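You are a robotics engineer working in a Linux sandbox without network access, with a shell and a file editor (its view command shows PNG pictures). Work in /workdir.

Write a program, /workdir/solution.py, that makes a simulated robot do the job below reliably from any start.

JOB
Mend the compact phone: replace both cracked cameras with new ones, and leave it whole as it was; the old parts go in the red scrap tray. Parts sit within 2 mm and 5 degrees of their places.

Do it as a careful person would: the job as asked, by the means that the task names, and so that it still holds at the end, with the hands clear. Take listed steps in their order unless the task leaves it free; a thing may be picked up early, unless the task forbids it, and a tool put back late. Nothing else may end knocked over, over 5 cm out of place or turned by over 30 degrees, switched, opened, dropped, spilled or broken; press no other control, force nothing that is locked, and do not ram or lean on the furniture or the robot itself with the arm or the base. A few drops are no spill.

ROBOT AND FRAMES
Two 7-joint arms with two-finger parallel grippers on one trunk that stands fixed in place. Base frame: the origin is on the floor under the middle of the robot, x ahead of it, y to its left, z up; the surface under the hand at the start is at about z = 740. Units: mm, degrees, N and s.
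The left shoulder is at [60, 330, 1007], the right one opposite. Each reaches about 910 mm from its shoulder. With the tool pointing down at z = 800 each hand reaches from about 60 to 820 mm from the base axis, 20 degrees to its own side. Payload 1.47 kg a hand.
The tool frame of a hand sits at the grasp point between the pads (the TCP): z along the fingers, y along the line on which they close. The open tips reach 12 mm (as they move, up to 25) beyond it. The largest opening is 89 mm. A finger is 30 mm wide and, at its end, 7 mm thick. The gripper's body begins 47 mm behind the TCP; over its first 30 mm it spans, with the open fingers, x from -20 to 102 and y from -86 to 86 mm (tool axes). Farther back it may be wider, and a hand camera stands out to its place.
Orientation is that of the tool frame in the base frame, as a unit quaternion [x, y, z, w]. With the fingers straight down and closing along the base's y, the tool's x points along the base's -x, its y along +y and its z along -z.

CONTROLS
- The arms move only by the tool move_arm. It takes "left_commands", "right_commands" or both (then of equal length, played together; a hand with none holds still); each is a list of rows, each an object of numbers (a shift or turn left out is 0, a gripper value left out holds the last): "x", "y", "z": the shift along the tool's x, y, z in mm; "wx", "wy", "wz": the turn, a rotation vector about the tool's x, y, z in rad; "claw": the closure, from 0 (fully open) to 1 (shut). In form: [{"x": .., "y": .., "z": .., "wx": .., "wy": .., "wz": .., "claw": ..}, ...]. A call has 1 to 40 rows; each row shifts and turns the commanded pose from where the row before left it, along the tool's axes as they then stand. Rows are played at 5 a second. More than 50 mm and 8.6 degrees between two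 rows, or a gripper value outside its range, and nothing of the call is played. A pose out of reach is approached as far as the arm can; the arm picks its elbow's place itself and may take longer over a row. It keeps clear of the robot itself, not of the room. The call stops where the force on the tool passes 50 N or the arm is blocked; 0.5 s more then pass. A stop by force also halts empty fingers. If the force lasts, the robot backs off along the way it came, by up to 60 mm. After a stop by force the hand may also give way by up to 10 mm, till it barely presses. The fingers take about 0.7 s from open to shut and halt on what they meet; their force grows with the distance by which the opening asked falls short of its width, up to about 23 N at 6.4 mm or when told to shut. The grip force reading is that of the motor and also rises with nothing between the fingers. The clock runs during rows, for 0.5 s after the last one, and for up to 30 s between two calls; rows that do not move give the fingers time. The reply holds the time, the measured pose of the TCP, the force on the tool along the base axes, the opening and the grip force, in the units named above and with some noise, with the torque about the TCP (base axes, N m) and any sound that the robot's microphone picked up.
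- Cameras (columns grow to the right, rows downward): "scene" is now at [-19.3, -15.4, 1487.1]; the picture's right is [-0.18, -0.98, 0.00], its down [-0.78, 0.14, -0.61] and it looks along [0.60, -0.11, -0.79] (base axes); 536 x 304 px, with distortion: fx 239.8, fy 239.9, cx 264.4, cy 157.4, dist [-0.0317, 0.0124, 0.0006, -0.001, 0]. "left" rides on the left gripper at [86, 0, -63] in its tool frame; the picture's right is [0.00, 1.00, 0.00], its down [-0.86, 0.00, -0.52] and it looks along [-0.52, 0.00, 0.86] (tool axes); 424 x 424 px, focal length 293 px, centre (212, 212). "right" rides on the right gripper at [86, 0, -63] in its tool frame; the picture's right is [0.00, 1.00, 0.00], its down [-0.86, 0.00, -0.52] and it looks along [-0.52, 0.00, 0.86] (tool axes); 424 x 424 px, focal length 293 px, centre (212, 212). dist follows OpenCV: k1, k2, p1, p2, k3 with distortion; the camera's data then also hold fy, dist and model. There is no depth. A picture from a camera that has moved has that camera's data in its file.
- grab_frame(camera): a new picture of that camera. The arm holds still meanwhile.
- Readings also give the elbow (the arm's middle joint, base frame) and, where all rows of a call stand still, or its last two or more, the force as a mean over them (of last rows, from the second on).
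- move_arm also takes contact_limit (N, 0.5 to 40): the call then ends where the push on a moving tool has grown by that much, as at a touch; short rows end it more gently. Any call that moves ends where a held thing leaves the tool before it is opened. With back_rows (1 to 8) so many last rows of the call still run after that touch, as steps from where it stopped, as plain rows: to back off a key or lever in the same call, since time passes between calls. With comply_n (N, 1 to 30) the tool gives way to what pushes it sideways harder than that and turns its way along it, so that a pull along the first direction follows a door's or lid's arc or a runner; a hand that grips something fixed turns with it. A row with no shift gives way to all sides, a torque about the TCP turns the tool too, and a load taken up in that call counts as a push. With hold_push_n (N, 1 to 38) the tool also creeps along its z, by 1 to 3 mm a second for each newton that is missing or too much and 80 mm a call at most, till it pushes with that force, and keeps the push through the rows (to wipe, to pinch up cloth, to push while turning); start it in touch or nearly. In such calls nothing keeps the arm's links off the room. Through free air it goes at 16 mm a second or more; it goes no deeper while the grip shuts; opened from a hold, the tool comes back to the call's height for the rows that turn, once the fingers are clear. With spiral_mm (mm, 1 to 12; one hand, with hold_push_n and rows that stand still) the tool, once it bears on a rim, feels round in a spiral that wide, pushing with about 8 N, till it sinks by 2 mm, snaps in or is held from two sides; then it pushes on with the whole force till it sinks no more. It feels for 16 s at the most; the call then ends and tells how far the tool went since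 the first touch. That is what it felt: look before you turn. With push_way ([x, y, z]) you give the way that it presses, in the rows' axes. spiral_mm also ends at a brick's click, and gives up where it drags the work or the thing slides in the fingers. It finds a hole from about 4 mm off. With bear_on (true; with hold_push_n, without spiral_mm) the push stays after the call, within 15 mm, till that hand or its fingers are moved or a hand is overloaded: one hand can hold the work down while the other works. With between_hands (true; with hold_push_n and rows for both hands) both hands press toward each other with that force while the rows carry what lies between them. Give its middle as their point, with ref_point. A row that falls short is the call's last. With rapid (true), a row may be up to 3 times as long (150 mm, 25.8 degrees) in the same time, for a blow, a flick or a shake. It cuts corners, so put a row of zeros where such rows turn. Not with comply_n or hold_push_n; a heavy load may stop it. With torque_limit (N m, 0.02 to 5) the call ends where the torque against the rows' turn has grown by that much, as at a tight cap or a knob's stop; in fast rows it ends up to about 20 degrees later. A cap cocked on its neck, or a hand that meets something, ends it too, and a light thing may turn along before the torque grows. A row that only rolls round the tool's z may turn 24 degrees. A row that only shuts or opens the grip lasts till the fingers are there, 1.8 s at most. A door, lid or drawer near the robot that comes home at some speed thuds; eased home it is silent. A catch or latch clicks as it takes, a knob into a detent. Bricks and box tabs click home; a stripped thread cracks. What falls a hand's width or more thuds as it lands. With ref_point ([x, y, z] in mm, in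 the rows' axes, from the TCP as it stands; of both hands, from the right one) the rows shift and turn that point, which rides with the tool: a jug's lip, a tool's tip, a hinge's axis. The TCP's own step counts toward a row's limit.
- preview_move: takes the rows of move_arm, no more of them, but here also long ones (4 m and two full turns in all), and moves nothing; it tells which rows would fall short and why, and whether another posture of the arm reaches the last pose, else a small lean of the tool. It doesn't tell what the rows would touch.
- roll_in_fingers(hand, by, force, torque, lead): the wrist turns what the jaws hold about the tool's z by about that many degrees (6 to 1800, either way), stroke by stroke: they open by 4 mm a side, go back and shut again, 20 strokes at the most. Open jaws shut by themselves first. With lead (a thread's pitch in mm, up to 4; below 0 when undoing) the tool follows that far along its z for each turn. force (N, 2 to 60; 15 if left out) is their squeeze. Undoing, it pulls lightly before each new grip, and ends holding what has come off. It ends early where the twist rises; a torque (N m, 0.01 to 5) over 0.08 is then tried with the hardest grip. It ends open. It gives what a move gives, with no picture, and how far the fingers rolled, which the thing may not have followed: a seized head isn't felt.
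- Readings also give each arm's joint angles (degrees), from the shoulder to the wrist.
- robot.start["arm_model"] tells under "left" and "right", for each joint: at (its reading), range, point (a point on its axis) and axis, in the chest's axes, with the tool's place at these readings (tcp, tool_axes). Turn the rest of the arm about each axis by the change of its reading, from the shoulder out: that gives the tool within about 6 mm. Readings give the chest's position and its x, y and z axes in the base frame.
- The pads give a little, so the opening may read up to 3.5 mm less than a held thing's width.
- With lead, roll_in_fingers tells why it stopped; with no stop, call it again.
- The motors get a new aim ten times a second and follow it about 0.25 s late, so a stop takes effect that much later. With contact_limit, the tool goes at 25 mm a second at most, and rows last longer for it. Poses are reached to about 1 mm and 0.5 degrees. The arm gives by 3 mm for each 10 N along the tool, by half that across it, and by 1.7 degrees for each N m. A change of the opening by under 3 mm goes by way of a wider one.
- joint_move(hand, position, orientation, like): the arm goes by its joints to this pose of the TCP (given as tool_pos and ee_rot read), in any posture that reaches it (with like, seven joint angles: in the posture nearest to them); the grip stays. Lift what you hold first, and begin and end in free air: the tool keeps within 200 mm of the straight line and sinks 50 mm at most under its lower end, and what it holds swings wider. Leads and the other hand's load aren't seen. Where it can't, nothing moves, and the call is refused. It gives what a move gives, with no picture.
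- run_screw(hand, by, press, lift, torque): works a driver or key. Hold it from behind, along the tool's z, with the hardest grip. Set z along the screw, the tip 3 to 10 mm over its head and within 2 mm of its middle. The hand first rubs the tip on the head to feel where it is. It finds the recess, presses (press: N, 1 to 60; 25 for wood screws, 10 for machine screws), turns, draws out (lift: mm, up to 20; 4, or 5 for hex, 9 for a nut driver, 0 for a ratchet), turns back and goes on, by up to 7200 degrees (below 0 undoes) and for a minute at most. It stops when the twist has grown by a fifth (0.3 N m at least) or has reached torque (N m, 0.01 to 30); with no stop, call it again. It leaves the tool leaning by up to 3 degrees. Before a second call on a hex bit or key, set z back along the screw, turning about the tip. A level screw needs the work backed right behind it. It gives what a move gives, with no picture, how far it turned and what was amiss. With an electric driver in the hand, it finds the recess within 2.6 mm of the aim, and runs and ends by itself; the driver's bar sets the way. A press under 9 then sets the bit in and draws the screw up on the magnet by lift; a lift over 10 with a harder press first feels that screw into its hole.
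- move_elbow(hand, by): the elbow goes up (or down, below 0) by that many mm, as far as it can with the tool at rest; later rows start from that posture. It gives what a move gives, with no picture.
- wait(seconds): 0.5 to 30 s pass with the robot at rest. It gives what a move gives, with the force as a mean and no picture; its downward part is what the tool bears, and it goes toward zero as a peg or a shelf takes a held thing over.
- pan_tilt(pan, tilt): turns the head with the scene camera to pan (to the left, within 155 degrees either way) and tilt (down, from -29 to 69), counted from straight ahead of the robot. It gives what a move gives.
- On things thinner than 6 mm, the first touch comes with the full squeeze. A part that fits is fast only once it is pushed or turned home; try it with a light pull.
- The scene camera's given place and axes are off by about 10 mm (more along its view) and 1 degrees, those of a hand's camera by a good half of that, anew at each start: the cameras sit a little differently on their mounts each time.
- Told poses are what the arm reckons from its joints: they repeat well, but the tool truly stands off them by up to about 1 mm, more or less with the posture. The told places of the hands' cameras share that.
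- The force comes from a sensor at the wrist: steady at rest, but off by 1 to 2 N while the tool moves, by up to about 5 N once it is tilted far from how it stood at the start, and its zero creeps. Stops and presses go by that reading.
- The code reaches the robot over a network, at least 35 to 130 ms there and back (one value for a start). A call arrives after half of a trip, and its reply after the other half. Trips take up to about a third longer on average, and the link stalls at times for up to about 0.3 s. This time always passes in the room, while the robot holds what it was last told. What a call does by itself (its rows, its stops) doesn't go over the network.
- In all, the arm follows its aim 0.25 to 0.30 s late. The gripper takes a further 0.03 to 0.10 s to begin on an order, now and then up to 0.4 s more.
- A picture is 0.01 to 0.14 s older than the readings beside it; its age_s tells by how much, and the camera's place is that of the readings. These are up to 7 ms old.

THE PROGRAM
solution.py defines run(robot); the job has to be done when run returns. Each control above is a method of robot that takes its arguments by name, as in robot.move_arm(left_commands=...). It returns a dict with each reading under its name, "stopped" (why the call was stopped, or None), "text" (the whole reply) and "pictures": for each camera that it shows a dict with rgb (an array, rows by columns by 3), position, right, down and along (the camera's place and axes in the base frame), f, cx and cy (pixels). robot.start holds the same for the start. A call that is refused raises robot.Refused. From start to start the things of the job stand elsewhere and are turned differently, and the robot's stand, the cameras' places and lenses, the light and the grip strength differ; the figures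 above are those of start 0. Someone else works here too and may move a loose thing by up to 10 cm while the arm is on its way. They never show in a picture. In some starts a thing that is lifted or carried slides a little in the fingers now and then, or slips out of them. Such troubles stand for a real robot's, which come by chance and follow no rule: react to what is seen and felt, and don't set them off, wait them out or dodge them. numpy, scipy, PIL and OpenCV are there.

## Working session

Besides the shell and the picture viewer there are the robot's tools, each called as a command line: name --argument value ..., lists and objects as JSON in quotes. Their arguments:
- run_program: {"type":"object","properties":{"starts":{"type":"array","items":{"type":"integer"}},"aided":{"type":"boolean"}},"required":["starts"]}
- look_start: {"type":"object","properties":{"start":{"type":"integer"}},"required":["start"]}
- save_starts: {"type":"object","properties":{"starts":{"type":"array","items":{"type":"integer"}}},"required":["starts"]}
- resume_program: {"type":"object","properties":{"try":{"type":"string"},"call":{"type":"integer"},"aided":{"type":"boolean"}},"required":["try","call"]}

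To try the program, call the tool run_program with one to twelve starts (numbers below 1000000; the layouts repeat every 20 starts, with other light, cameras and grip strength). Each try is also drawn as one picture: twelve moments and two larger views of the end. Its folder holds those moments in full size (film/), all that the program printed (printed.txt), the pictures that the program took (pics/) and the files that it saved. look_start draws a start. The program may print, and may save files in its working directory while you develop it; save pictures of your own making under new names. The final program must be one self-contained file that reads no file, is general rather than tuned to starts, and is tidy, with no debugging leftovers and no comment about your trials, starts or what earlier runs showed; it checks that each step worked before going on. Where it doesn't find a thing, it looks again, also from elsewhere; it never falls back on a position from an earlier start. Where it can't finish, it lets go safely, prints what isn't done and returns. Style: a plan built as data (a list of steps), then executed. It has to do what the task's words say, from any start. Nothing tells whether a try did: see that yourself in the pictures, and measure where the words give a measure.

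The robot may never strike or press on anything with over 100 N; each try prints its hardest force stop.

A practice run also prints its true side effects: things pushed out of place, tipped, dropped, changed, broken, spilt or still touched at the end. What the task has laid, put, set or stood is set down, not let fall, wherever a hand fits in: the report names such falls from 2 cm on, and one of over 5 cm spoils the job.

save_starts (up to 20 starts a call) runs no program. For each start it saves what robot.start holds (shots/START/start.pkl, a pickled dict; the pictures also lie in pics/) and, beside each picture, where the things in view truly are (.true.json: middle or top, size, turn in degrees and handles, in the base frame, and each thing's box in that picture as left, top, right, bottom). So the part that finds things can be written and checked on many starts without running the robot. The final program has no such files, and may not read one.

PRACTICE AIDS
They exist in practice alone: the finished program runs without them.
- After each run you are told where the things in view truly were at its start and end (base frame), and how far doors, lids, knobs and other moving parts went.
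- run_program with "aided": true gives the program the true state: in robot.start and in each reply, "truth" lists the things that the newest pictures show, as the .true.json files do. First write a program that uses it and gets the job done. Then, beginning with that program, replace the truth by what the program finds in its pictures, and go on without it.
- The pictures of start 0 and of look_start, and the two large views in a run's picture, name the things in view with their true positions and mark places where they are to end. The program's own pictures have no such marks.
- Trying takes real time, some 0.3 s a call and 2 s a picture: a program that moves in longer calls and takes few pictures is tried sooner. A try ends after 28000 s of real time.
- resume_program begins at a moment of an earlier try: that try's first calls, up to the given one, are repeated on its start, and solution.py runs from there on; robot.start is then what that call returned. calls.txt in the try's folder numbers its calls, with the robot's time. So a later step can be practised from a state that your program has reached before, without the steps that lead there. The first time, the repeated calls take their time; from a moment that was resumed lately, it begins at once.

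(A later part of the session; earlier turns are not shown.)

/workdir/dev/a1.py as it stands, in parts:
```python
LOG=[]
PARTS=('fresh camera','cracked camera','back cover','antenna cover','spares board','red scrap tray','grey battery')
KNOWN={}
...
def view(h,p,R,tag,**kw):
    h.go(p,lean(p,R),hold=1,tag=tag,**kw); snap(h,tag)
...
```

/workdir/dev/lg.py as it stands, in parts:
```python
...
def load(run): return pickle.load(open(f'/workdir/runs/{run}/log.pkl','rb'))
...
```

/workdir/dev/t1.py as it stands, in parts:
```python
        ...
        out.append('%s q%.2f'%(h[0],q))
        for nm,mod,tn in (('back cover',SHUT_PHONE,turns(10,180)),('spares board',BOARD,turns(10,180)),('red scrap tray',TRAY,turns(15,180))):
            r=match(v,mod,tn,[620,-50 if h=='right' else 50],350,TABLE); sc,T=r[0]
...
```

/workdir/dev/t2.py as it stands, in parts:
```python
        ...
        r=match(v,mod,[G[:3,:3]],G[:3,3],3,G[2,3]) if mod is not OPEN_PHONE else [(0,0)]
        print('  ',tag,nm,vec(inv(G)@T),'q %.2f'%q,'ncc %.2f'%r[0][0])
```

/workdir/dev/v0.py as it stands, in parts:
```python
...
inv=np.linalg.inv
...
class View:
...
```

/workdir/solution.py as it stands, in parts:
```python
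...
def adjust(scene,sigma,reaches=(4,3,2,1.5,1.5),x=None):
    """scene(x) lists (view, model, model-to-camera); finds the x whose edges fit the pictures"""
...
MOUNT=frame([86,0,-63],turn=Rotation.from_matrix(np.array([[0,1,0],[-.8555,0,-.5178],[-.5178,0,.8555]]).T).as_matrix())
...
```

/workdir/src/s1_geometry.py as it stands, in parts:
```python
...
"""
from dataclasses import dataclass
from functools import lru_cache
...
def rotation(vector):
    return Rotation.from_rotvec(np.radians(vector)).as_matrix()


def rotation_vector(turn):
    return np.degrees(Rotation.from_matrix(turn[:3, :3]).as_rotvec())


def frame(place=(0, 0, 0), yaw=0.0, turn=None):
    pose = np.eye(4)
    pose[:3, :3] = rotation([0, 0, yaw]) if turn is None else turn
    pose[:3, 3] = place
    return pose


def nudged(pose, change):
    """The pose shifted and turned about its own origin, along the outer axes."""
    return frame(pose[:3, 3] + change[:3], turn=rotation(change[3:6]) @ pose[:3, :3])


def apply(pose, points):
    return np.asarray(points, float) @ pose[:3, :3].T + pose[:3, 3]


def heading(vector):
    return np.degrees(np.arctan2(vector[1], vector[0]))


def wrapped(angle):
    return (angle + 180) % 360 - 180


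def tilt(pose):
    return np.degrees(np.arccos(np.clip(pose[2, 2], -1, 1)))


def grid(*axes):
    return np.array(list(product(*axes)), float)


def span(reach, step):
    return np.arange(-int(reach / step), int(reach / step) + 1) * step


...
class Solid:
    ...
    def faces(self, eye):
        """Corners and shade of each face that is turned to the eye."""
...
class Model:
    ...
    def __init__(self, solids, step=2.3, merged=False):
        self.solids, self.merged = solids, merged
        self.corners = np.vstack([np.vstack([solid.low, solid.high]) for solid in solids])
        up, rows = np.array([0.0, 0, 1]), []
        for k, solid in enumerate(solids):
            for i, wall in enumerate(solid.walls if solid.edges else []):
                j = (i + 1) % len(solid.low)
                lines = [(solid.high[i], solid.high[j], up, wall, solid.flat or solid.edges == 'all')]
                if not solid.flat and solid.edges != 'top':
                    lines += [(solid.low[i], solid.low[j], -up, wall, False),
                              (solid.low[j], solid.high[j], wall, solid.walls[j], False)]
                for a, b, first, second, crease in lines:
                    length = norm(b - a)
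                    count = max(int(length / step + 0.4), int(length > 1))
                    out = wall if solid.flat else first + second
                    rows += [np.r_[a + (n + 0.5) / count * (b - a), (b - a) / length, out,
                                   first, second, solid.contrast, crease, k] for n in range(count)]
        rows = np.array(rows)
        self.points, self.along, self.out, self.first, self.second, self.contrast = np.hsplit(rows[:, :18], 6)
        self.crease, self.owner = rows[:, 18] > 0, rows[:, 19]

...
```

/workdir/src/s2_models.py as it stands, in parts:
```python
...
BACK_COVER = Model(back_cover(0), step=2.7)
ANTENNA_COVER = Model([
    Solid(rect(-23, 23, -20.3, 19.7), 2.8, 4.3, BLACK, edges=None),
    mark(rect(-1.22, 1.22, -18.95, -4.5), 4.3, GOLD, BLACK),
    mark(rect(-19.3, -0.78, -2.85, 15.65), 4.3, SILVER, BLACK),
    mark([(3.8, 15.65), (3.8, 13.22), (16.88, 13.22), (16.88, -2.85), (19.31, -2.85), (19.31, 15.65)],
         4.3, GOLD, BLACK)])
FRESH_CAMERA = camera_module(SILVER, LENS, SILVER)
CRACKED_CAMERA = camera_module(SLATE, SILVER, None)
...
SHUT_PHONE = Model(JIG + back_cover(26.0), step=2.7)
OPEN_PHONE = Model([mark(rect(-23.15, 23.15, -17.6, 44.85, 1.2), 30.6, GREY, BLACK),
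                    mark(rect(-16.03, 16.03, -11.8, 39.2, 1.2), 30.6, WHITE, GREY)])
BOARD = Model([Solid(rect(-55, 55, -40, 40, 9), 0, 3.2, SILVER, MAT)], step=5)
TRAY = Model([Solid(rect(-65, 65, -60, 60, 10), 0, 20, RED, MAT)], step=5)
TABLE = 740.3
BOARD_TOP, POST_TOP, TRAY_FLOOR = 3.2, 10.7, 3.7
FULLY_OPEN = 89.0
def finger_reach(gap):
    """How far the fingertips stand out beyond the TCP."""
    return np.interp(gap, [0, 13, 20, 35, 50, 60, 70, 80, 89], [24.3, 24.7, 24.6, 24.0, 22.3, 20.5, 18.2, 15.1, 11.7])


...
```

```bash
cd /workdir; python3 - <<'EOF'
import re
p='src/s3_vision.py'; s=open(p).read()
a=s.index('def drawing('); b=s.index('def calibrate_fingers')
new='''def drawing(model, pose, eye, height, ground):
    """The model as View.plan would show it, on a square about its origin."""
    size, local = len(span(model.half, 1 / model.scale)), apply(inv(pose), eye)
    image = np.full((3 * size, 3 * size, 3), ground, np.uint8)
    solids = model.solids
    if model.small:
        solids = sorted(solids, key=lambda solid: -norm((solid.low + solid.high).mean(0) / 2 - local))
    for solid in solids:
        for corners, shade in solid.faces(local):
            rays = apply(pose, corners) - eye
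            level = eye + rays * (height - eye[2]) / rays[:, 2:] - pose[:3, 3]
            paint(image, level[:, 1::-1] * 3 * model.scale + (3 * size - 1) / 2, (solid.colour * shade).tolist())
    return cv2.GaussianBlur(cv2.resize(image, (size, size), interpolation=cv2.INTER_AREA).astype(np.float32),
                            (0, 0), 0.6)


def likeness(view, model, pose):
    """Correlation of the picture with the model's own colours, within its outline."""
    height = apply(pose, model.middle)[2]
    image, shown = view.plan(pose[:2, 3], height, model.half, model.scale)
    dark, light = (drawing(model, pose, view.eye, height, ground) for ground in (0, 255))
    inside = (light - dark).max(-1) < 40
    if (inside & shown).sum() <= 0.4 * inside.sum():
        return 0.0
    seen, drawn = (np.log(colours[inside & shown] + 20) for colours in (image, dark))
    seen, drawn = ((colours - colours.mean(0)) @ (np.eye(3) - 0.2) for colours in (seen, drawn))
    return float((seen * drawn).sum() / (norm(seen) * norm(drawn) + 1e-9))


def match(view, model, turns, middle, reach, floor):
    """Best correlation and pose for each of the turns, with the model lying on the floor
    height and its origin within reach of the middle."""
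    height = floor + 0.6 * np.ptp(model.corners[:, 2])
    image, shown = view.plan(middle, height, reach + model.half, model.scale)
    if shown.mean() < 0.1:
        return []
    ground = np.median(image[shown], axis=0)
    image[~shown] = ground
    image += np.random.default_rng(0).normal(0, 2, image.shape).astype(np.float32)
    found = []
    for turn in turns:
        pose = frame([middle[0], middle[1], floor - (model.corners @ turn[2]).min()], turn=turn)
        scores = cv2.matchTemplate(image, drawing(model, pose, view.eye, height, ground), cv2.TM_CCOEFF_NORMED)
        best = np.unravel_index(scores.argmax(), scores.shape)
        pose[:2, 3] += (np.array(best) - (len(scores) - 1) / 2) / model.scale
        found.append((float(scores[best]), pose))
    return sorted(found, key=lambda item: -item[0])


'''
open(p,'w').write(s[:a]+new+s[b:])
p='src/s1_geometry.py'; s=open(p).read()
s=s.replace('''        up, rows = np.array([0.0, 0, 1]), []
''','''        self.middle, radius = self.corners.mean(0), norm(self.corners[:, :2], axis=1).max()
        self.small, self.scale = radius < 20, min(1.5, 45 / radius)
        self.half = radius + 4 / self.scale
        up, rows = np.array([0.0, 0, 1]), []
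''')
open(p,'w').write(s)
EOF
cd dev; sed -i "s/print('  ',tag,nm,vec(inv(G)@T),'q %.2f'%q,'ncc %.2f'%r\[0\]\[0\])/print('  ',tag,nm,'q %.2f'%q,'like %.2f'%likeness(v,mod,T))/; s/for tags in (.*):/for tags in (['closed0','closed1'],):/" t2.py; python3 t2.py
python3 - <<'EOF'
import json
for s in range(20):
    tr={}
    for c in ('scene','right','left'):
        t=json.load(open(f'/workdir/shots/{s}/pics/000_{c}.true.json')); t=t['things'] if isinstance(t,dict) else t
        for o in t: tr[o['name']]=o
    P=tr['back cover']['centre']; b=tr.get('spares board')
    print(s,P[:2],[round(b['centre'][i]-P[i]) for i in (0,1)] if b else None, b and b['yaw']+90, end=' | ')
EOF
```

```text
014_start12 fing [ 1.11  0.97 -4.17  0.11 -0.01  0.57] 0.9223059633990663 0.6s
[(0.36, 0), (0.33, 180), (0.29, -170), (0.27, 10)] 0.2s
[580.2  -99.46 739.72  -0.03   0.     0.06] 0.9732688302309419
2 [ 1.    0.97 -4.15  0.11  0.04  0.59] [ 0.24  0.45 -0.54 -0.03  0.    0.07] 0.91 0.0s
   closed4 BACK_COVER q 0.98 like 0.57
   ant0 ANTENNA_COVER q 0.97 like 0.90
   ant0 OPEN_PHONE q 0.94 like 0.86
   old0 OPEN_PHONE q 0.94 like 0.86
   old0 CRACKED_CAMERA q 0.69 like 0.72
   old0 CRACKED_CAMERA q 0.69 like 0.71
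   empty0 CRACKED_CAMERA q 0.43 like -0.39
   fitted0 CRACKED_CAMERA q 0.75 like 0.30
   fitted0 FRESH_CAMERA q 0.73 like 0.76
   fitted0 FRESH_CAMERA q 0.33 like -0.26
   old0 FRESH_CAMERA q 0.68 like 0.16
   old0 ANTENNA_COVER q 0.14 like -0.01
   old0 BACK_COVER q 0.55 like -0.05
   freshover OPEN_PHONE q 0.92 like 0.87
014_start14 fing [-1.76  3.14 10.19 -0.08  0.15  0.14] 0.9226650000820767 0.4s
[(0.56, 0), (0.51, 180), (0.44, -10), (0.42, -170)] 0.1s
[ 579.91 -150.54  740.17    0.      0.01   -0.14] 0.9692140775840516
2 [-2.03  3.21 10.17 -0.03  0.29  0.13] [ 0.16 -0.41 -0.12  0.01  0.01 -0.06] 0.92 0.0s
   closed4 BACK_COVER q 0.97 like 0.70
   ant0 ANTENNA_COVER q 0.98 like 0.88
   ant0 OPEN_PHONE q 0.96 like 0.89
   old0 OPEN_PHONE q 0.96 like 0.89
   old0 CRACKED_CAMERA q 0.71 like 0.74
   old0 CRACKED_CAMERA q 0.74 like 0.72
   empty0 CRACKED_CAMERA q 0.44 like -0.39
   fitted0 CRACKED_CAMERA q 0.84 like 0.35
   fitted0 FRESH_CAMERA q 0.80 like 0.78
   fitted0 FRESH_CAMERA q 0.32 like -0.25
   old0 FRESH_CAMERA q 0.71 like 0.10
   old0 ANTENNA_COVER q 0.16 like -0.05
   old0 BACK_COVER q 0.40 like -0.05
   freshover OPEN_PHONE q 0.94 like 0.87
014_start15 fing [ 1.78  0.92 -7.48 -0.16 -0.31 -0.85] 0.9414842754005461 0.6s
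[(0.43, 0), (0.4, 180), (0.33, -10), (0.32, 170)] 0.2s
[ 630.   -150.25  739.53    0.06    0.01   -0.16] 0.9594135983432328
2 [ 1.37  0.58 -7.36 -0.35 -0.14 -0.9 ] [ 0.07 -0.44 -0.53  0.06  0.01  0.  ] 0.93 0.1s
   closed4 BACK_COVER q 0.96 like 0.58
   ant0 ANTENNA_COVER q 0.98 like 0.88
   ant0 OPEN_PHONE q 0.92 like 0.87
   old0 OPEN_PHONE q 0.94 like 0.88
   old0 CRACKED_CAMERA q 0.67 like 0.71
   old0 CRACKED_CAMERA q 0.73 like 0.74
   empty0 CRACKED_CAMERA q 0.42 like -0.35
   fitted0 CRACKED_CAMERA q 0.79 like 0.36
   fitted0 FRESH_CAMERA q 0.75 like 0.77
   fitted0 FRESH_CAMERA q 0.37 like -0.24
   old0 FRESH_CAMERA q 0.67 like 0.13
   old0 ANTENNA_COVER q 0.14 like -0.04
   old0 BACK_COVER q 0.56 like -0.06
   freshover OPEN_PHONE q 0.92 like 0.90
0 [580.0, -50.0] [-28, -253] -9.0 | 1 [630.0, -100.0] [11, -250] 33.0 | 2 [680.0, -50.0] [-132, -197] 10.0 | 3 [680.0, 50.0] [-127, -137] 6.0 | 4 [630.0, -50.0] [-13, -245] -34.0 | 5 [680.0, -50.0] [-128, -183] -10.0 | 6 [680.0, -50.0] [-136, -94] 10.0 | 7 [680.0, -150.0] [-26, -188] -21.0 | 8 [680.0, -50.0] [-5, -193] -29.0 | 9 [680.0, -50.0] [-139, -215] 31.0 | 10 [680.0, 0.0] [-81, -148] 23.0 | 11 [630.0, -50.0] [-60, -252] 16.0 | 12 [580.0, -100.0] [-68, -223] 9.0 | 13 [580.0, -50.0] [-95, -111] 33.0 | 14 [580.0, -150.0] [56, -190] 7.0 | 15 [630.0, -150.0] [16, -233] -16.0 | 16 [680.0, -50.0] [-50, -181] 17.0 | 17 [680.0, -50.0] [-87, -129] 31.0 | 18 [580.0, -50.0] [45, -159] -7.0 | 19 [630.0, -100.0] [-13, -172] 33.0 | 
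```

```bash
cd /workdir; python3 - <<'EOF'
import pickle, numpy as np
for s in (0,7):
    st=pickle.load(open(f'shots/{s}/start.pkl','rb'))
    for h in ('left','right'):
        m=st['arm_model'][h]; print(h, st[h+'_tool_pos'], st[h+'_ee_rot'], m['joints'][-1] if 'joints' in m else m.keys())
print(st.keys())
EOF
cat > src/s4_arm.py <<'EOF'
# ---------------------------------------------------------------- the arms

TRAVEL = 66.0  # TCP over the table on its ways: clear of the phone, yet low


class Setback(Exception):
    """Something did not work out; the step may be tried again."""


def require(condition, complaint):
    if not condition:
        raise Setback(complaint)


def hand(place, yaw=0.0, lean=(0, 0)):
    """A tool pose. At yaw 0 the fingers close along x and the camera is on their +y side."""
    return frame(place, turn=rotation([*lean, 0]) @ rotation([0, 0, yaw - 90]) @ np.diag([-1.0, 1, -1]))


def stance_pose(stance):
    return hand(stance[:3], stance[5], stance[3:5])


def raised(pose, by):
    return frame([0, 0, by]) @ pose


class Arm:
    """One arm with its camera. It keeps its commanded pose as a stance: place, lean and yaw."""

    def __init__(self, robot, side, sounds):
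        self.robot, self.side, self.sounds, self.reading = robot, side, sounds, dict(robot.start)
        outward, self.easy_turn = (1, 282) if side == 'left' else (-1, -102)
        self.shoulder = np.array([60.0, 330 * outward, 1007])
        self.home = hand([330, 430 * outward, 1050], 90 + 45 * outward)
        self.table, self.part, self.held = TABLE, None, None
        self.aim = self.stance(self.tool)
        self.aim[5] = wrapped(self.aim[5])
        self.first_view = View(robot.start['pictures'][side], self.tool[:3, 3], self.gap, MOUNT)
        self.mount = calibrate_fingers(self.first_view)
        self.first_view.remount(self.mount)

    @property
    def tool(self):
        return frame(self.reading[f'{self.side}_tool_pos'],
                     turn=Rotation.from_quat(self.reading[f'{self.side}_ee_rot']).as_matrix())

    @property
    def gap(self):
        return float(self.reading[f'{self.side}_finger_gap'])

    def bearing(self, place):
        return heading(place[:2] - self.shoulder[:2])

    def stance(self, pose):
        axis = np.cross(pose[:3, 2], [0, 0, 1])
        lean = axis / max(norm(axis), 1e-9) * (180 - tilt(pose))
        yaw, easiest = heading(rotation(-lean) @ pose[:3, 0]) - 90, self.bearing(pose[:3, 3]) + self.easy_turn
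        return np.r_[pose[:3, 3], lean[:2], easiest + wrapped(yaw - easiest)]

    def turns_to(self, pose):
        return abs(self.stance(pose)[5] - self.bearing(pose[:3, 3]) - self.easy_turn) < 156

    def reaches(self, pose, spare=0):
        wrist = pose[:3, 3] - 247 * pose[:3, 2] - self.shoulder
        along = wrist @ pose[:3, 2]
        return np.hypot(along, norm(wrist - along * pose[:3, 2]) - 76) < 640 - spare

    def leaning(self, place, yaw, angle):
        """The tool pose whose fingers point away from the shoulder by that angle."""
        return hand(place, yaw, (rotation([0, 0, self.bearing(place)]) @ [0, -angle, 0])[:2])

    def call(self, control, **arguments):
        reply = control(**arguments)
        self.reading.update(reply)
        for line in re.findall(r'^heard.*', reply['text'], re.MULTILINE):
            self.sounds += re.findall(r'snap|pop', line)
        return reply

    def play(self, rows, **options):
        """True if all rows were played."""
        return not self.call(self.robot.move_arm, **{f'{self.side}_commands': rows}, **options)['stopped']

    def check_load(self):
        if self.part:
            part, part.pose = self.part, self.tool @ self.held
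            if self.gap < 4:
                self.part = None
                raise Setback(f'the {part.name} slipped out of the fingers')

    def move(self, goal, step=40.0, gap=None, rest=0, touch=None):
        """Goes straight to the goal. With touch (N) it stops at such a contact, and tells if it did."""
        start, end = self.aim, self.stance(goal)
        count = int(np.ceil(max(norm(end[:3] - start[:3]) / step, norm(end[3:] - start[3:]) / 7.5, 1)))
        path = [stance_pose(stance) for stance in np.linspace(start, end, count + 1)]
        rows = [dict(zip(('x', 'y', 'z', 'wx', 'wy', 'wz'), [*way[:3, 3], *np.radians(rotation_vector(way))]))
                for way in (inv(a) @ b for a, b in zip(path, path[1:]))] + [{}] * rest
        if gap is not None:
            rows[0]['claw'] = 1 - gap / FULLY_OPEN
        options = {'contact_limit': touch} if touch else {}
        played = all(self.play(rows[i:i + 40], **options) for i in range(0, len(rows), 40))
        reached = self.stance(self.tool)
        reached[5] = (start[5] + end[5]) / 2 + wrapped(reached[5] - (start[5] + end[5]) / 2)
        self.aim = end if played and np.abs(reached - end).max() < (12 if touch else 4) else reached
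        if touch and not played and norm((reached - end)[:2]) < 2:
            self.aim = np.r_[end[:2], reached[2], end[3:]]
        self.check_load()
        require(played or touch, 'the arm was stopped on its way')
        return not played

    def rise(self):
        if self.aim[2] < self.table + TRAVEL - 1:
            self.move(raised(stance_pose(self.aim), self.table + TRAVEL - self.aim[2]), step=12)

    def travel(self, goal, gap=None, rest=0):
        """Goes over to the goal, but no lower than the height for travel."""
        self.rise()
        self.move(raised(goal, max(self.table + TRAVEL - goal[2, 3], 0)), 25 if self.part else 40, gap, rest)

    def settle(self):
        """Takes out the small drift that stopped moves leave between the aim and the tool."""
        pose = stance_pose(self.aim)
        self.call(self.robot.joint_move, hand=self.side, position=pose[:3, 3].tolist(),
                  orientation=Rotation.from_matrix(pose[:3, :3]).as_quat().tolist(),
                  like=list(self.reading[f'{self.side}_joint angles']))
        self.check_load()

    def feel_down(self, goal, beyond, step=0.7):
        """Lowers the tool till it touches, at most so far beyond the goal. Gives its height over the goal."""
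        if not self.move(raised(goal, min(4, self.aim[2] - goal[2, 3])), step=3, touch=3):
            self.move(raised(goal, -beyond), step=step, touch=2)
        return self.tool[2, 3] - goal[2, 3]

    def set_gap(self, gap):
        self.play([{'claw': 1 - gap / FULLY_OPEN}, {}])

    def release(self, gap):
        self.part = None
        self.set_gap(min(gap, FULLY_OPEN))
        self.rise()

    def view(self):
        picture = self.call(self.robot.grab_frame, camera=self.side)['pictures'][self.side]
        return View(picture, self.tool[:3, 3], self.gap, self.mount)

    def look(self, target, yaw, distance, gap=FULLY_OPEN):
        """A view of the target; the hand leans and stands back if it is far away."""
        for angle, back in [(angle, 0) for angle in range(0, 36, 5)] + [(35, back) for back in range(20, 400, 20)]:
            pose = self.leaning(target, yaw, angle)
            pose[:3, 3] -= pose[:3, :3] @ apply(self.mount, [0, 0, distance])
            pose[:3, 3] -= rotation([0, 0, self.bearing(target)]) @ [back, 0, 0]
            pose[2, 3] = max(pose[2, 3], self.table + TRAVEL + angle)
            if self.reaches(pose, 10):
                break
        self.travel(pose, gap, rest=2)
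        return self.view()


EOF
cat > src/s5_job.py <<'EOF'
# ---------------------------------------------------------------- the job

LYING = [3, 3, 0.3, 0.05, 0.05, 5]  # how far a pose may be off its guess: shifts, then turns
FREE = [3, 3, 1, 4, 4, 5]
FLOORS = (0, BOARD_TOP, 8, POST_TOP, 15, 21, 26, 30.6)  # what a part may lie on, over the table
CONVINCING = 0.6
ATTEMPTS = 10


@dataclass(eq=False)
class Thing:
    name: str
    model: Model
    pose: np.ndarray = None  # where it was last seen


@dataclass(eq=False)
class Part(Thing):
    seat: tuple = None  # of its origin, in the phone
    grip: tuple = None  # of the TCP, in the part
    width: float = 0
    room: float = 0  # by which the fingers may open wider than that in the phone
    button: tuple = None  # where it is pressed home
    force: float = 0


def camera(name, model, x):
    return Part(name, model, None, (x, -52.72, 25.7), (0, 0, 26.6), 13, 6, (0, 0, 8.15), 4)


def rate(views, model, guess, spread):
    """How sure it is that these views show the model near the guess, and its pose."""
    pose, share = fit(views, model, guess, spread)
    if len(model.solids) == 1:
        return np.sqrt(share), pose
    return np.sqrt(share * max(np.mean([likeness(view, model, pose) for view in views]), 0)), pose


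def best_first(rated):
    return sorted(rated, key=lambda item: -item[0])


def lowest(model, pose):
    return apply(pose, model.corners)[:, 2].min()


def misplacement(model, pose, other):
    """How far, sideways, the model's corners at one pose are from those at the other."""
    return norm((apply(pose, model.corners) - apply(other, model.corners))[:, :2], axis=1).max()


def attitudes(model):
    """The ways in which a thing may lie: the usual one, then the others."""
    yield [np.eye(3)]
    if model.small:
        yield [rotation(turn) for turn in ([0, 90, 0], [0, -90, 0], [0, 118, 0], [0, -118, 0],
                                           [90, 0, 0], [118, 0, 0], [180, 0, 0], [206, 0, 0])]


class Job:
    def __init__(self, robot):
        self.sounds = []
        self.right, self.left = self.arms = [Arm(robot, side, self.sounds) for side in ('right', 'left')]
        self.arm, self.table, self.overview = self.left, TABLE, None
        self.phone = Thing('phone', SHUT_PHONE)
        self.board, self.tray = Thing('spares board', BOARD), Thing('scrap tray', TRAY)
        self.back = Part('back cover', BACK_COVER, None, (0, 0, 26.0), (0, -16, 22.9), 60, 12, (0, -8, 7.7), 16)
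        self.antenna = Part('antenna cover', ANTENNA_COVER, None, (0, -41, 27.1), (0, 0, 24.3), 46, 8, (0, 4, 4.3), 5)
        self.cracked = [camera('cracked camera', CRACKED_CAMERA, x) for x in (-13, 13)]
        self.fresh = [camera('new camera', FRESH_CAMERA, x) for x in (13, -13)]
        self.parts = [self.back, self.antenna, *self.cracked, *self.fresh]

    def use(self, arm):
        if arm is not self.arm:
            self.arm.travel(self.arm.home)
            self.arm = arm

    def seat(self, part):
        return self.phone.pose @ frame(part.seat)

    def open_seats(self):
        """How many parts are out of the phone or loose in it, by the catches that were heard."""
        return self.sounds.count('pop') - self.sounds.count('snap')

    # ------------------------------------------------------------ finding

    def mistaken(self, thing, pose):
        """Whether another camera is known to be at that place."""
        return thing.model.small and any(
            other is not thing and other.model is thing.model and other.pose is not None
            and norm(other.pose[:2, 3] - pose[:2, 3]) < 10 for other in self.parts)

    def sightings(self, view, thing, middle, reach):
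        """Rated poses at which the view may show the thing, within reach of the middle."""
        model, rated = thing.model, []
        tile = min(reach, 40 if model.small else 120 if isinstance(thing, Part) else reach)
        for ways in attitudes(model):
            turns = [rotation([0, 0, yaw]) @ way for way in ways for yaw in range(0, 360, 15 if model.small else 10)]
            found = []
            for centre in middle[:2] + grid(*[span(reach + tile - 1, 2 * tile)] * 2):
                floors = [0]
                if isinstance(thing, Part):
                    floors = [4, 27] if self.over_phone(centre, tile + 10) else [4]
                for floor in floors:
                    found += [item for item in match(view, model, turns, centre, tile, self.table + floor)
                              if not self.mistaken(thing, item[1])][:8]
            rated = best_first(rated + [rate([view], model, pose, [5, 5, 3, 0.1, 0.1, 6])
                                        for _, pose in best_first(found)[:24 if model.small else 6]])
            if rated and rated[0][0] > CONVINCING + 0.08:
                break
        return rated

    def viewpoints(self, thing):
        """Where to look for a thing: at and around its last place, then all over the workplace."""
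        far = 160 + 1.5 * thing.model.half
        hint = self.board if thing.pose is None and thing in self.fresh else thing
        if hint.pose is not None:
            for yaw, distance in ((0, far), (0, far + 70), (50, far + 30), (-170, far + 30)):
                yield hint.pose[:3, 3], yaw, distance
        middle = self.phone.pose[:3, 3] if self.overview else np.array([600, -50, TABLE])
        for yaw in (0, -170):
            for x, y in grid((-20, -160), (0, -170, 170, -330, 330)):
                yield middle + [x, y, 0], yaw, far + 70

    def confirm(self, thing, sighting, yaw):
        """Measures a sighting from two sides; true if it is the thing."""
        model, target = thing.model, apply(sighting, thing.model.middle)
        second = yaw + 50 if self.arm.turns_to(hand(target, yaw + 50)) else yaw - 45
        views = [self.arm.look(target, turn, 135 + 0.4 * model.half) for turn in (yaw, second)]
        rated = []
        for _, guess in self.sightings(views[0], thing, sighting[:3, 3], 22)[:4]:
            ray = apply(guess, model.middle) - views[0].eye
            for floor in FLOORS if isinstance(thing, Part) else [0]:
                moved = frame(ray * (self.table + floor - lowest(model, guess)) / ray[2]) @ guess
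                rated.append(rate(views, model, moved, FREE if isinstance(thing, Part) else [3, 3, 2, 0.1, 0.1, 5]))
        score, pose = best_first(rated + [(0, None)])[0]
        if score > CONVINCING:
            thing.pose = pose
        return score > CONVINCING

    def search(self, thing):
        for target, yaw, distance in self.viewpoints(thing):
            view = self.arm.look(target, yaw, distance)
            checked = []
            for score, pose in self.sightings(view, thing, target, 120 if thing.model.small else 200):
                if score > 0.45 and len(checked) < 3 and all(norm(pose[:2, 3] - place) > 15 for place in checked):
                    if self.confirm(thing, pose, yaw):
                        return
                    checked.append(pose[:2, 3])
        raise Setback(f'the {thing.name} was not found')

    def recheck(self, view, thing):
        """Measures the thing again; true if it is still about where it was."""
        model, last = thing.model, thing.pose
        turns = [rotation([0, 0, yaw]) @ last[:3, :3] for yaw in span(12, 6)]
        guesses = [last] + [pose for _, pose in match(view, model, turns, last[:3, 3], 6, lowest(model, last))[:1]]
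        score, pose = best_first([rate([view], model, guess, LYING) for guess in guesses])[0]
        if score > CONVINCING:
            thing.pose = pose
        return score > CONVINCING

    def locate(self, thing):
        if thing.pose is None or not self.recheck(
                self.arm.look(apply(thing.pose, thing.model.middle), 0, 135 + 0.6 * thing.model.half), thing):
            self.search(thing)

    def over_phone(self, place, margin):
        local = apply(inv(self.phone.pose), [place[0], place[1], self.table])
        return abs(local[0]) < 39 + margin and abs(local[1]) < 100 + margin

    def clear_of_phone(self, part):
        return not any(self.over_phone(corner, 2) for corner in apply(part.pose, part.model.corners))

    def in_tray(self, part):
        return self.tray.pose is not None and (
            np.abs(apply(inv(self.tray.pose) @ part.pose, part.model.middle)) < [62, 57, 20]).all()

    def clearing(self, part, arms):
        """The nearest bare place on the mat for the part and the fingers, within reach of the arms."""
        middle, half, scale = self.phone.pose[:3, 3] + [-110, 20, 0], 200, 0.5
        image, shown = self.overview.plan(middle, self.table, half, scale)
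        logs = np.log(cv2.GaussianBlur(image, (0, 0), 1.0) + 20)
        hue = logs - logs.mean(-1, keepdims=True)
        taken = (~shown | (norm(hue - np.median(hue[shown], axis=0), axis=-1) > 0.12)
                 | (norm(np.gradient(logs.mean(-1)), axis=0) > 0.04)).astype(np.uint8)
        for thing in (self.phone, self.board, self.tray, *self.parts):
            if thing is not part and thing.pose is not None:
                corners = (apply(thing.pose, thing.model.corners)[:, :2] - middle[:2] + half) * scale
                paint(taken, cv2.convexHull(corners[:, ::-1].astype(np.float32))[:, 0], 1)
        needed = 2 * (np.abs(part.model.corners[:, :2]).max(0) + [30, 18]) * scale
        free = np.argwhere(cv2.dilate(taken, np.ones(needed.astype(int)), borderValue=1) == 0)
        places = np.c_[middle[:2] - half + free / scale, np.full(len(free), self.table)]
        for place in sorted(places, key=lambda place: norm(place - part.pose[:3, 3])):
            if all(arm.reaches(hand(place + [0, 0, 25]), 30) for arm in arms):
                return place
        raise Setback(f'there is no room to lay the {part.name} down')

    # ------------------------------------------------------------ handling

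    def grip_for(self, part):
        """Tool pose, width and opening for taking the part as it lies."""
        pose, width = part.pose, part.width
        grip = pose @ hand(part.grip)
        if part.model.small:
            level = frame(pose[:3, 3], heading(pose[:3, 0] if abs(pose[2, 0]) < 0.6 else pose[:3, 1]))
            corners = apply(inv(level) @ pose, part.model.corners)
            low, high = corners.min(0), corners.max(0)
            grip, width = level @ hand([(low[0] + high[0]) / 2, 0, low[2] + part.grip[2]]), high[0] - low[0]
        elif tilt(pose) < 3:
            grip = hand(grip[:3, 3], heading(pose[:3, 0]))
        if not self.arm.turns_to(grip):
            grip = grip @ frame(yaw=180)
        return grip, width, width + (part.room if self.over_phone(pose[:3, 3], 0) else 15)

    def grasp(self, part):
        arm = self.arm
        for _ in range(4):
            above, _, opening = self.grip_for(part)
            require(arm.reaches(above), f'the {part.name} lies too far away')
            arm.travel(above, opening)
            arm.settle()
            if not self.recheck(arm.view(), part):
                self.search(part)
                continue
            grip, width, opening = self.grip_for(part)
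            if norm((grip - above)[:2, 3]) < 4:
                break
        else:
            raise Setback(f'the {part.name} does not stay in one place')
        arm.travel(grip)
        require(arm.feel_down(grip, 0, step=1) < 2.5, f'the fingers do not get down to the {part.name}')
        arm.set_gap(0)
        require(abs(arm.gap - width) < 3, f'the fingers missed the {part.name}')
        arm.part, arm.held = part, inv(arm.tool) @ part.pose
        arm.held[1, 3] = (inv(grip) @ part.pose)[1, 3]
        arm.move(raised(stance_pose(arm.aim), 6), step=1.5)
        arm.rise()

    def take(self, part, arm):
        """Gets the part into that hand; the other passes it over the mat if it lies too far away."""
        if not arm.reaches(self.grip_for(part)[0]):
            self.use(self.left if arm is self.right else self.right)
            self.grasp(part)
            self.lay_down(self.arms)
        self.use(arm)
        self.grasp(part)

    def lay_down(self, arms):
        """Sets what the hand holds on the mat, where those arms reach it."""
        arm, part = self.arm, self.arm.part
        place = self.clearing(part, arms)
        goal = frame(place) @ inv(arm.held)
        if part.model.small:
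            goal = hand(place, heading(goal[:3, 0]) - 90)
        goal = raised(goal, self.table - lowest(part.model, goal @ arm.held))
        arm.travel(goal)
        arm.feel_down(goal, 4, step=1.2)
        arm.release(max(arm.gap, part.width) + 12)

    def tray_drop(self, arm):
        """A tool pose that sets a camera on a free place in the tray, if the arm reaches one."""
        places = apply(self.tray.pose, grid(span(30, 10), span(24, 12), [TRAY_FLOOR]))
        places = [place for place in places if all(norm(other.pose[:2, 3] - place[:2]) > 34
                                                   for other in self.cracked if self.in_tray(other))]
        place = min(places, key=lambda place: norm(place - arm.shoulder))
        for angle in range(0, 33, 4):
            goal = arm.leaning(place, arm.bearing(place) - 90 if angle else 0, angle)
            goal[:3, 3] += [0, 0, 15 * np.sin(np.radians(angle))] - 26 * goal[:3, 2]
            if arm.reaches(goal, 5):
                return goal
        return None

    def measure_held(self, part):
        """Measures the part in the fingers, and the phone under it, in one picture."""
        arm = self.arm
        view = arm.view()
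        if part is not self.back:
            score, pose = rate([view], OPEN_PHONE, self.phone.pose, [0.5, 0.5, 0.1, 0.02, 0.02, 0.1])
            require(score > CONVINCING, 'the open phone is not seen')
            self.phone.pose = pose
        expected = view.tool @ arm.held
        score, pose = rate([view], part.model, expected, [0.5, 2, 0.1, 0.1, 0.1, 1] if part.model.small else FREE)
        require(score > CONVINCING and (not part.model.small or norm((pose - expected)[:3, 3]) < 1.2),
                f'the {part.name} has moved in the fingers')
        arm.held = inv(view.tool) @ pose

    def insert(self, part):
        """Lowers the held part into its seat and lets go of it there."""
        arm = self.arm
        if part.model.small:
            ideal = inv(hand(part.grip))
            require(norm(rotation_vector(inv(ideal) @ arm.held)) < 12 and abs(arm.gap - part.width) < 0.8,
                    f'the {part.name} has to be gripped anew')
            arm.held[:3, :3] = ideal[:3, :3]
        arm.travel(self.seat(part) @ inv(arm.held))
        arm.settle()
        for _ in range(4):
            arm.move(raised(self.seat(part) @ inv(arm.held), 7), step=4, rest=2)
            self.measure_held(part)
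            goal = self.seat(part) @ inv(arm.held)
            arm.move(raised(goal, 7))
            if arm.feel_down(goal, 1.5) < 1.7:
                return arm.release(part.width + part.room)
        raise Setback(f'the {part.name} does not go into its seat')

    def press(self, part, open_seats):
        """Presses the part home with shut fingers, till its catch is heard."""
        arm = self.arm
        goal = self.seat(part) @ hand(np.add(part.button, [0, 0, finger_reach(0)]))
        arm.travel(goal, gap=0, rest=2)
        require(arm.feel_down(goal, 2) < 2.2, f'the {part.name} stands too high')
        for _ in range(2):
            arm.move(raised(goal, -2 - part.force), step=0.7, touch=part.force if _ == 0 else 0.5 * part.force)
            if self.open_seats() <= open_seats:
                break
        arm.rise()
        require(self.open_seats() <= open_seats, f'the {part.name} has not snapped in')

    def seated(self, part, within):
        return misplacement(part.model, part.pose, self.seat(part)) < within

    # ------------------------------------------------------------ the steps

    def survey(self):
        self.use(self.right)
        for thing in (self.phone, self.board, self.tray):
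            rated = best_first([item for arm in self.arms for item in self.sightings(
                arm.first_view, thing, np.array([620, 0]), 380)])
            thing.pose = rated[0][1] if rated and rated[0][0] > 0.5 else None
        self.search(self.phone)
        middle = apply(self.phone.pose, [0, -10, 33])
        views = [self.right.look(middle, yaw, 160, gap) for yaw, gap in ((50, FULLY_OPEN), (0, 40))]
        self.right.mount, self.phone.pose, share = calibrate(views, self.right.mount, self.phone.pose)
        require(share > 0.6, 'the phone could not be measured')
        self.table = self.right.table = self.left.table = self.phone.pose[2, 3]
        for part in (self.back, self.antenna, *self.cracked):
            part.pose = self.seat(part)
        self.overview = self.right.look(self.phone.pose[:3, 3] + [-110, -20, 0], 0, 380)

    def take_off(self, cover):
        self.use(self.right)
        self.locate(cover)
        if not self.clear_of_phone(cover):
            self.grasp(cover)
            self.lay_down([self.right])
            self.locate(cover)
            require(self.clear_of_phone(cover), f'the {cover.name} is still on the phone')

    def scrap(self, part):
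        self.locate(self.tray)
        self.locate(part)
        if not self.in_tray(part):
            arm = next((arm for arm in self.arms if self.tray_drop(arm) is not None), None)
            require(arm, 'the tray is out of reach')
            self.take(part, arm)
            goal = self.tray_drop(arm)
            arm.travel(goal, rest=2)
            require(self.recheck(arm.view(), self.tray), 'the tray has been moved')
            arm.feel_down(goal, 6, step=1.2)
            arm.release(max(arm.gap, part.width) + 9)
            self.locate(part)
            require(self.in_tray(part), f'the {part.name} is not in the tray')

    def fit_in(self, part, open_seats):
        self.use(self.right)
        self.locate(part)
        if not self.seated(part, 1.5):
            self.take(part, self.right)
            self.insert(part)
            self.locate(part)
            require(self.seated(part, 1.5), f'the {part.name} lies askew')
        self.press(part, open_seats)
        self.locate(part)
        require(self.seated(part, 1.5), f'the {part.name} sits askew')

    def free_hand(self):
        """Sets down whatever the hand holds, and lifts the hand clear."""
        arm = self.arm
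        if arm.part:
            self.lay_down([arm])
        elif 1 < arm.gap and arm.aim[2] < self.table + TRAVEL - 1:
            arm.set_gap(min(arm.gap + 4, FULLY_OPEN))
        arm.rise()

    def stand_back(self):
        self.arm.travel(self.arm.home, FULLY_OPEN)


def attempt(job, words, action, arguments, troubles):
    for _ in range(ATTEMPTS):
        try:
            job.free_hand()
            action(*arguments)
            return True
        except troubles as trouble:
            print(f'{words}: {trouble}')
    return False


def run(robot):
    job = Job(robot)
    plan = [('find the phone', job.survey),
            ('take off the back cover', job.take_off, job.back),
            ('take off the antenna cover', job.take_off, job.antenna),
            ('scrap the first cracked camera', job.scrap, job.cracked[0]),
            ('scrap the second cracked camera', job.scrap, job.cracked[1]),
            ('fit the first new camera', job.fit_in, job.fresh[0], 3),
            ('fit the second new camera', job.fit_in, job.fresh[1], 2),
            ('fit the antenna cover', job.fit_in, job.antenna, 1),
            ('fit the back cover', job.fit_in, job.back, 0)]
    troubles = (Setback, robot.Refused)
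    while plan and attempt(job, plan[0][0], plan[0][1], plan[0][2:], troubles):
        plan.pop(0)
    attempt(job, 'stand back', job.stand_back, (), troubles)
    print('Not done: ' + '; '.join(step[0] for step in plan) if plan else 'The phone is mended.')
EOF
python3 - <<'EOF'
p='/workdir/src/s3_vision.py'; s=open(p).read()
a=s.index('def calibrate_fingers'); b=s.index('def calibrate(views')
s=s[:a]+'''def calibrate_fingers(view):
    """The camera's mount as the fingers in its picture tell it."""
    shifts = grid(span(15, 1.0), span(15, 1.0), span(18, 3.0))
    scores = outline_scores(view, view.fingers, np.array([frame(-shift) @ inv(MOUNT) for shift in shifts]))
    rough = MOUNT @ frame(shifts[scores.argmax()])
    change, _ = adjust(lambda x: [(view, view.fingers, inv(nudged(rough, x)))], [5, 5, 5, 0.4, 0.4, 0.4])
    return nudged(rough, change)


'''+s[b:]
if not s.endswith('\n\n\n'): s=s.rstrip('\n')+'\n\n\n'
open(p,'w').write(s)
p='/workdir/src/s1_geometry.py'; s=open(p).read()
s=s.replace('from dataclasses','import re\nfrom dataclasses',1); open(p,'w').write(s)
EOF
cat > dev/hook.py <<'EOF'


# ================= development only
import pickle, time, traceback, builtins
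np.set_printoptions(suppress=True, precision=1, linewidth=220)
LOG=[]; TXT=[]; JOB=[None]; DEPTH=[0]; TRUTH={}
def note(*a):
    j=JOB[0]; t=max(x.reading['clock'] for x in j.arms) if j else 0
    TXT.append('%5.0f '%t+' '*DEPTH[0]+' '.join(str(x) for x in a))
def print(*a): note('PRINT',*a); builtins.print(*a)
def show(x):
    if isinstance(x,Thing): return x.name
    if isinstance(x,Arm): return x.side
    if isinstance(x,np.ndarray) and x.shape==(4,4): return 'T(%.1f %.1f %.1f y%.1f t%.1f)'%(*x[:3,3],heading(x[:3,0]),tilt(x))
    if isinstance(x,(float,np.floating)): return '%.2f'%x
    if isinstance(x,View): return 'v%d'%getattr(x,'n',-1)
    if isinstance(x,(list,tuple)): return '['+' '.join(show(y) for y in x[:4])+']'
    if isinstance(x,Model): return [k for k,v in globals().items() if v is x][0]
    return str(x)
def traced(cls,name,after=None,before=True):
    f=getattr(cls,name)
    def g(self,*a,**k):
        if before: note(name,*[show(x) for x in a]); DEPTH[0]+=1
        try: r=f(self,*a,**k)
        finally:
            if before: DEPTH[0]-=1
        if after: note(name,'->',after(self,r,*a))
        return r
    setattr(cls,name,g)
for n in ('survey','take_off','scrap','fit_in','search','grasp','lay_down','insert','press'): traced(Job,n)
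LAST=[0]
_rate=rate; RATES=[]
def rate(*a):
    r=_rate(*a); RATES.append(r[0]); return r
def best(): 
    b=max(RATES) if RATES else -1; RATES.clear(); return '%.2f'%b
def rel(self,t):
    s=show(t.pose) if t.pose is not None else 'None'
    if isinstance(t,Part) and t.pose is not None and misplacement(t.model,t.pose,self.seat(t))<8:
        d=inv(self.seat(t))@t.pose; s+=' seat %s y%.1f mis %.2f'%(d[:3,3],heading(d[:3,0]),misplacement(t.model,t.pose,self.seat(t)))
    return s
traced(Job,'recheck',lambda s,r,v,t:'%s %s %s %s %s'%(t.name,show(v),r,best(),rel(s,t)),False)
traced(Job,'confirm',lambda s,r,t,*a:'%s %s %s %s'%(t.name,r,best(),rel(s,t)),False)
traced(Job,'sightings',lambda s,r,v,t,*a:(best(),'%s %s %s'%(t.name,show(v),show(r[:2])))[1],False)
traced(Job,'measure_held',lambda s,r,p:'%s %s held %s rot %s phone %s'%(np.round(RATES,2).tolist(),best(),(hand(p.grip)@s.arm.held)[:3,3].round(2).tolist(),rotation_vector(hand(p.grip)@s.arm.held),show(s.phone.pose)),False)
traced(Arm,'feel_down',lambda s,r,g,*a:'%.2f xy %s F %s gap %.1f'%(r,(s.tool-g)[:2,3],s.reading[s.side+'_wrist_force'],s.gap),False)
traced(Arm,'set_gap',lambda s,r,g:'%.1f F %s'%(s.gap,s.reading[s.side+'_wrist_force']),False)
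_call=Arm.call
def call(self,control,**k):
    g=self.gap; r=_call(self,control,**k)
    for l in r['text'].split('\n'):
        if l.startswith('heard') or 'out of reach' in l: note('~',l[:140],'F',self.reading[self.side+'_wrist_force'],'z %.1f'%self.tool[2,3])
    if r.get('stopped') and 'contact_limit' not in k: note('~ STOP',r['stopped'][:140])
    if self.part and abs(g-self.gap)>.35: note('~ gap %.1f -> %.1f at'%(g,self.gap),self.tool[:3,3])
    self.last=r
    return r
Arm.call=call
_view=Arm.view
def view(self):
    v=_view(self); v.n=len(LOG); r=self.last
    tr=[o for o in r.get('truth',[]) if any(w in o['name'] for w in ('camera','cover','tray','spares'))]
    LOG.append(dict(tag='v%d'%v.n,cam=self.side,pic=r['pictures'][self.side],p=self.tool[:3,3],gap=self.gap,truth=tr,mount=self.mount,t=self.reading['clock'],
        things={t.name+str(i):t.pose for i,t in enumerate([JOB[0].phone,JOB[0].tray,JOB[0].board]+JOB[0].parts)}))
    for o in tr:
        key=(tuple(o['centre']),o['yaw'],o['tilt'])
        old=TRUTH.setdefault(o['name'],[])
        if key not in old: old.append(key); note('   *',o['name'],*key)
    return v
Arm.view=view
_init=Job.__init__
def init(self,robot): _init(self,robot); JOB[0]=self
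Job.__init__=init
_run=run
def run(robot):
    t=time.time()
    try: _run(robot)
    except Exception: print(traceback.format_exc())
    finally:
        builtins.print('cpu %.0f'%time.process_time(),'clock',TXT[-1][:6],'pics',len(LOG))
        pickle.dump(LOG,open('log.pkl','wb')); open('trace.txt','w').write('\n'.join(TXT)+'\n')
EOF
cat > build.sh <<'EOF'
#!/bin/bash
# usage: build.sh [extra files]  -> solution.py
cd /workdir; cat src/s1_geometry.py src/s2_models.py src/s3_vision.py src/s4_arm.py src/s5_job.py "$@" > solution.py; python3 -c "
import ast;ast.parse(open('/workdir/solution.py').read())" && wc -l solution.py
EOF
chmod +x build.sh; ./build.sh dev/hook.py; python3 -m pyflakes solution.py 2>&1 | head
```

```text
left [381.3, 87.8, 1067.4] [0.001, 1.0, 0.0, -0.001] dict_keys(['at', 'range', 'point', 'axis', 'slides', 'tcp', 'tool_axes'])
right [371.8, -275.8, 1095.4] [0.001, 1.0, 0.0, 0.001] dict_keys(['at', 'range', 'point', 'axis', 'slides', 'tcp', 'tool_axes'])
left [462.5, 19.5, 992.5] [0.0, 1.0, 0.0, 0.001] dict_keys(['at', 'range', 'point', 'axis', 'slides', 'tcp', 'tool_axes'])
right [409.1, -270.0, 1095.8] [0.0, 1.0, 0.0, 0.0] dict_keys(['at', 'range', 'point', 'axis', 'slides', 'tcp', 'tool_axes'])
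dict_keys(['stopped', 'text', 'clock', 'left_tool_pos', 'left_ee_rot', 'left_wrist_force', 'left_wrist_torque', 'left_finger_gap', 'left_finger_force', 'left_joint angles', 'left_elbow', 'right_tool_pos', 'right_ee_rot', 'right_wrist_force', 'right_wrist_torque', 'right_finger_gap', 'right_finger_force', 'right_joint angles', 'right_elbow', 'chest position', 'chest axes', 'head pan, tilt', 'pictures', 'arm_model'])
1074 solution.py
python3.13: No module named pyflakes
```

```bash
cd /workdir; python3 - <<'EOF'
import pickle, numpy as np
for s in range(20):
    st=pickle.load(open(f'shots/{s}/start.pkl','rb'))
    print(s,*[(np.round(st[h+'_tool_pos']).astype(int).tolist(), np.round(st[h+'_ee_rot'],1).tolist(), st[h+'_joint angles'][6]) for h in ('left','right')])
for h in ('left','right'):
    m=st['arm_model'][h]; print(h,m['at'],m['range'],m['axis'][-1],m['tool_axes'])
EOF
```

```text
0 ([381, 88, 1067], [0.0, 1.0, 0.0, -0.0], -140.5) ([372, -276, 1095], [0.0, 1.0, 0.0, 0.0], -139.2)
1 ([524, 97, 1017], [0.0, 1.0, 0.0, 0.0], -150.7) ([462, -314, 1017], [0.0, 1.0, 0.0, 0.0], -156.5)
2 ([371, 125, 1091], [0.0, 1.0, 0.0, 0.0], -138.7) ([381, -262, 1069], [0.0, 1.0, 0.0, 0.0], -139.0)
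3 ([431, 169, 1008], [0.0, 1.0, 0.0, 0.0], -153.3) ([436, -155, 1065], [0.0, 1.0, 0.0, 0.0], -140.0)
4 ([380, 91, 1065], [0.0, 1.0, 0.0, 0.0], -143.1) ([505, -254, 1000], [0.0, 1.0, 0.0, 0.0], -162.1)
5 ([432, 166, 1020], [0.0, 1.0, 0.0, 0.0], -153.1) ([405, -223, 1080], [-0.0, 1.0, 0.0, 0.0], -139.2)
6 ([441, 141, 988], [0.0, 1.0, 0.0, 0.0], -151.8) ([413, -209, 1094], [0.0, 1.0, -0.0, 0.0], -139.7)
7 ([462, 20, 992], [0.0, 1.0, 0.0, 0.0], -141.1) ([409, -270, 1096], [0.0, 1.0, 0.0, 0.0], -138.8)
8 ([445, 128, 1052], [0.0, 1.0, 0.0, 0.0], -148.1) ([402, -230, 1040], [0.0, 1.0, 0.0, 0.0], -138.2)
9 ([378, 104, 1067], [-0.0, 1.0, 0.0, 0.0], -142.5) ([397, -238, 1070], [0.0, 1.0, 0.0, 0.0], -138.8)
10 ([369, 131, 1080], [0.0, 1.0, 0.0, 0.0], -138.5) ([418, -198, 1086], [0.0, 1.0, -0.0, 0.0], -139.5)
11 ([380, 94, 1058], [0.0, 1.0, 0.0, 0.0], -140.5) ([382, -262, 1092], [0.0, 1.0, 0.0, 0.0], -139.2)
12 ([457, 71, 991], [0.0, 1.0, 0.0, -0.0], -146.9) ([393, -245, 1076], [0.0, 1.0, 0.0, 0.0], -139.0)
13 ([441, 141, 998], [0.0, 1.0, -0.0, 0.0], -151.6) ([395, -240, 1087], [0.0, 1.0, 0.0, 0.0], -139.1)
14 ([389, 44, 1087], [0.0, 1.0, -0.0, 0.0], -139.7) ([383, -260, 1096], [0.0, 1.0, 0.0, 0.0], -139.2)
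15 ([453, 94, 1043], [0.0, 1.0, 0.0, 0.0], -149.1) ([425, -392, 1012], [0.0, 1.0, 0.0, 0.0], 153.3)
16 ([446, 122, 989], [0.0, 1.0, -0.0, 0.0], -150.6) ([414, -206, 1039], [0.0, 1.0, 0.0, 0.0], -138.1)
17 ([443, 133, 994], [0.0, 1.0, 0.0, 0.0], -151.2) ([530, -337, 991], [0.0, 1.0, 0.0, 0.0], 156.1)
18 ([367, 136, 1087], [0.0, 1.0, 0.0, -0.0], -138.7) ([409, -216, 1053], [0.0, 1.0, 0.0, 0.0], -138.6)
19 ([389, 49, 1050], [0.0, 1.0, 0.0, 0.0], -140.5) ([367, -281, 1095], [0.0, 1.0, 0.0, 0.0], -148.5)
left [32.64, -9.25, 7.24, 113.12, 1.18, 76.03, -140.54] [[-175.0, 175.0], [-116.0, 118.0], [-175.0, 175.0], [-3.0, 181.0], [-175.0, 175.0], [-95.0, 178.0], [-175.0, 175.0]] [-0.0006, 0.0, 1.0] [[-1.0, 0.0008, -0.0006], [0.0008, 1.0, 0.0], [0.0006, 0.0, -1.0]]
right [57.23, -40.49, -31.66, 124.2, -19.93, 91.71, -148.47] [[-175.0, 175.0], [-116.0, 118.0], [-175.0, 175.0], [-3.0, 181.0], [-175.0, 175.0], [-95.0, 178.0], [-175.0, 175.0]] [-0.0003, -0.0002, -1.0] [[-1.0, 0.0008, 0.0003], [0.0008, 1.0, -0.0002], [-0.0003, -0.0002, -1.0]]
```

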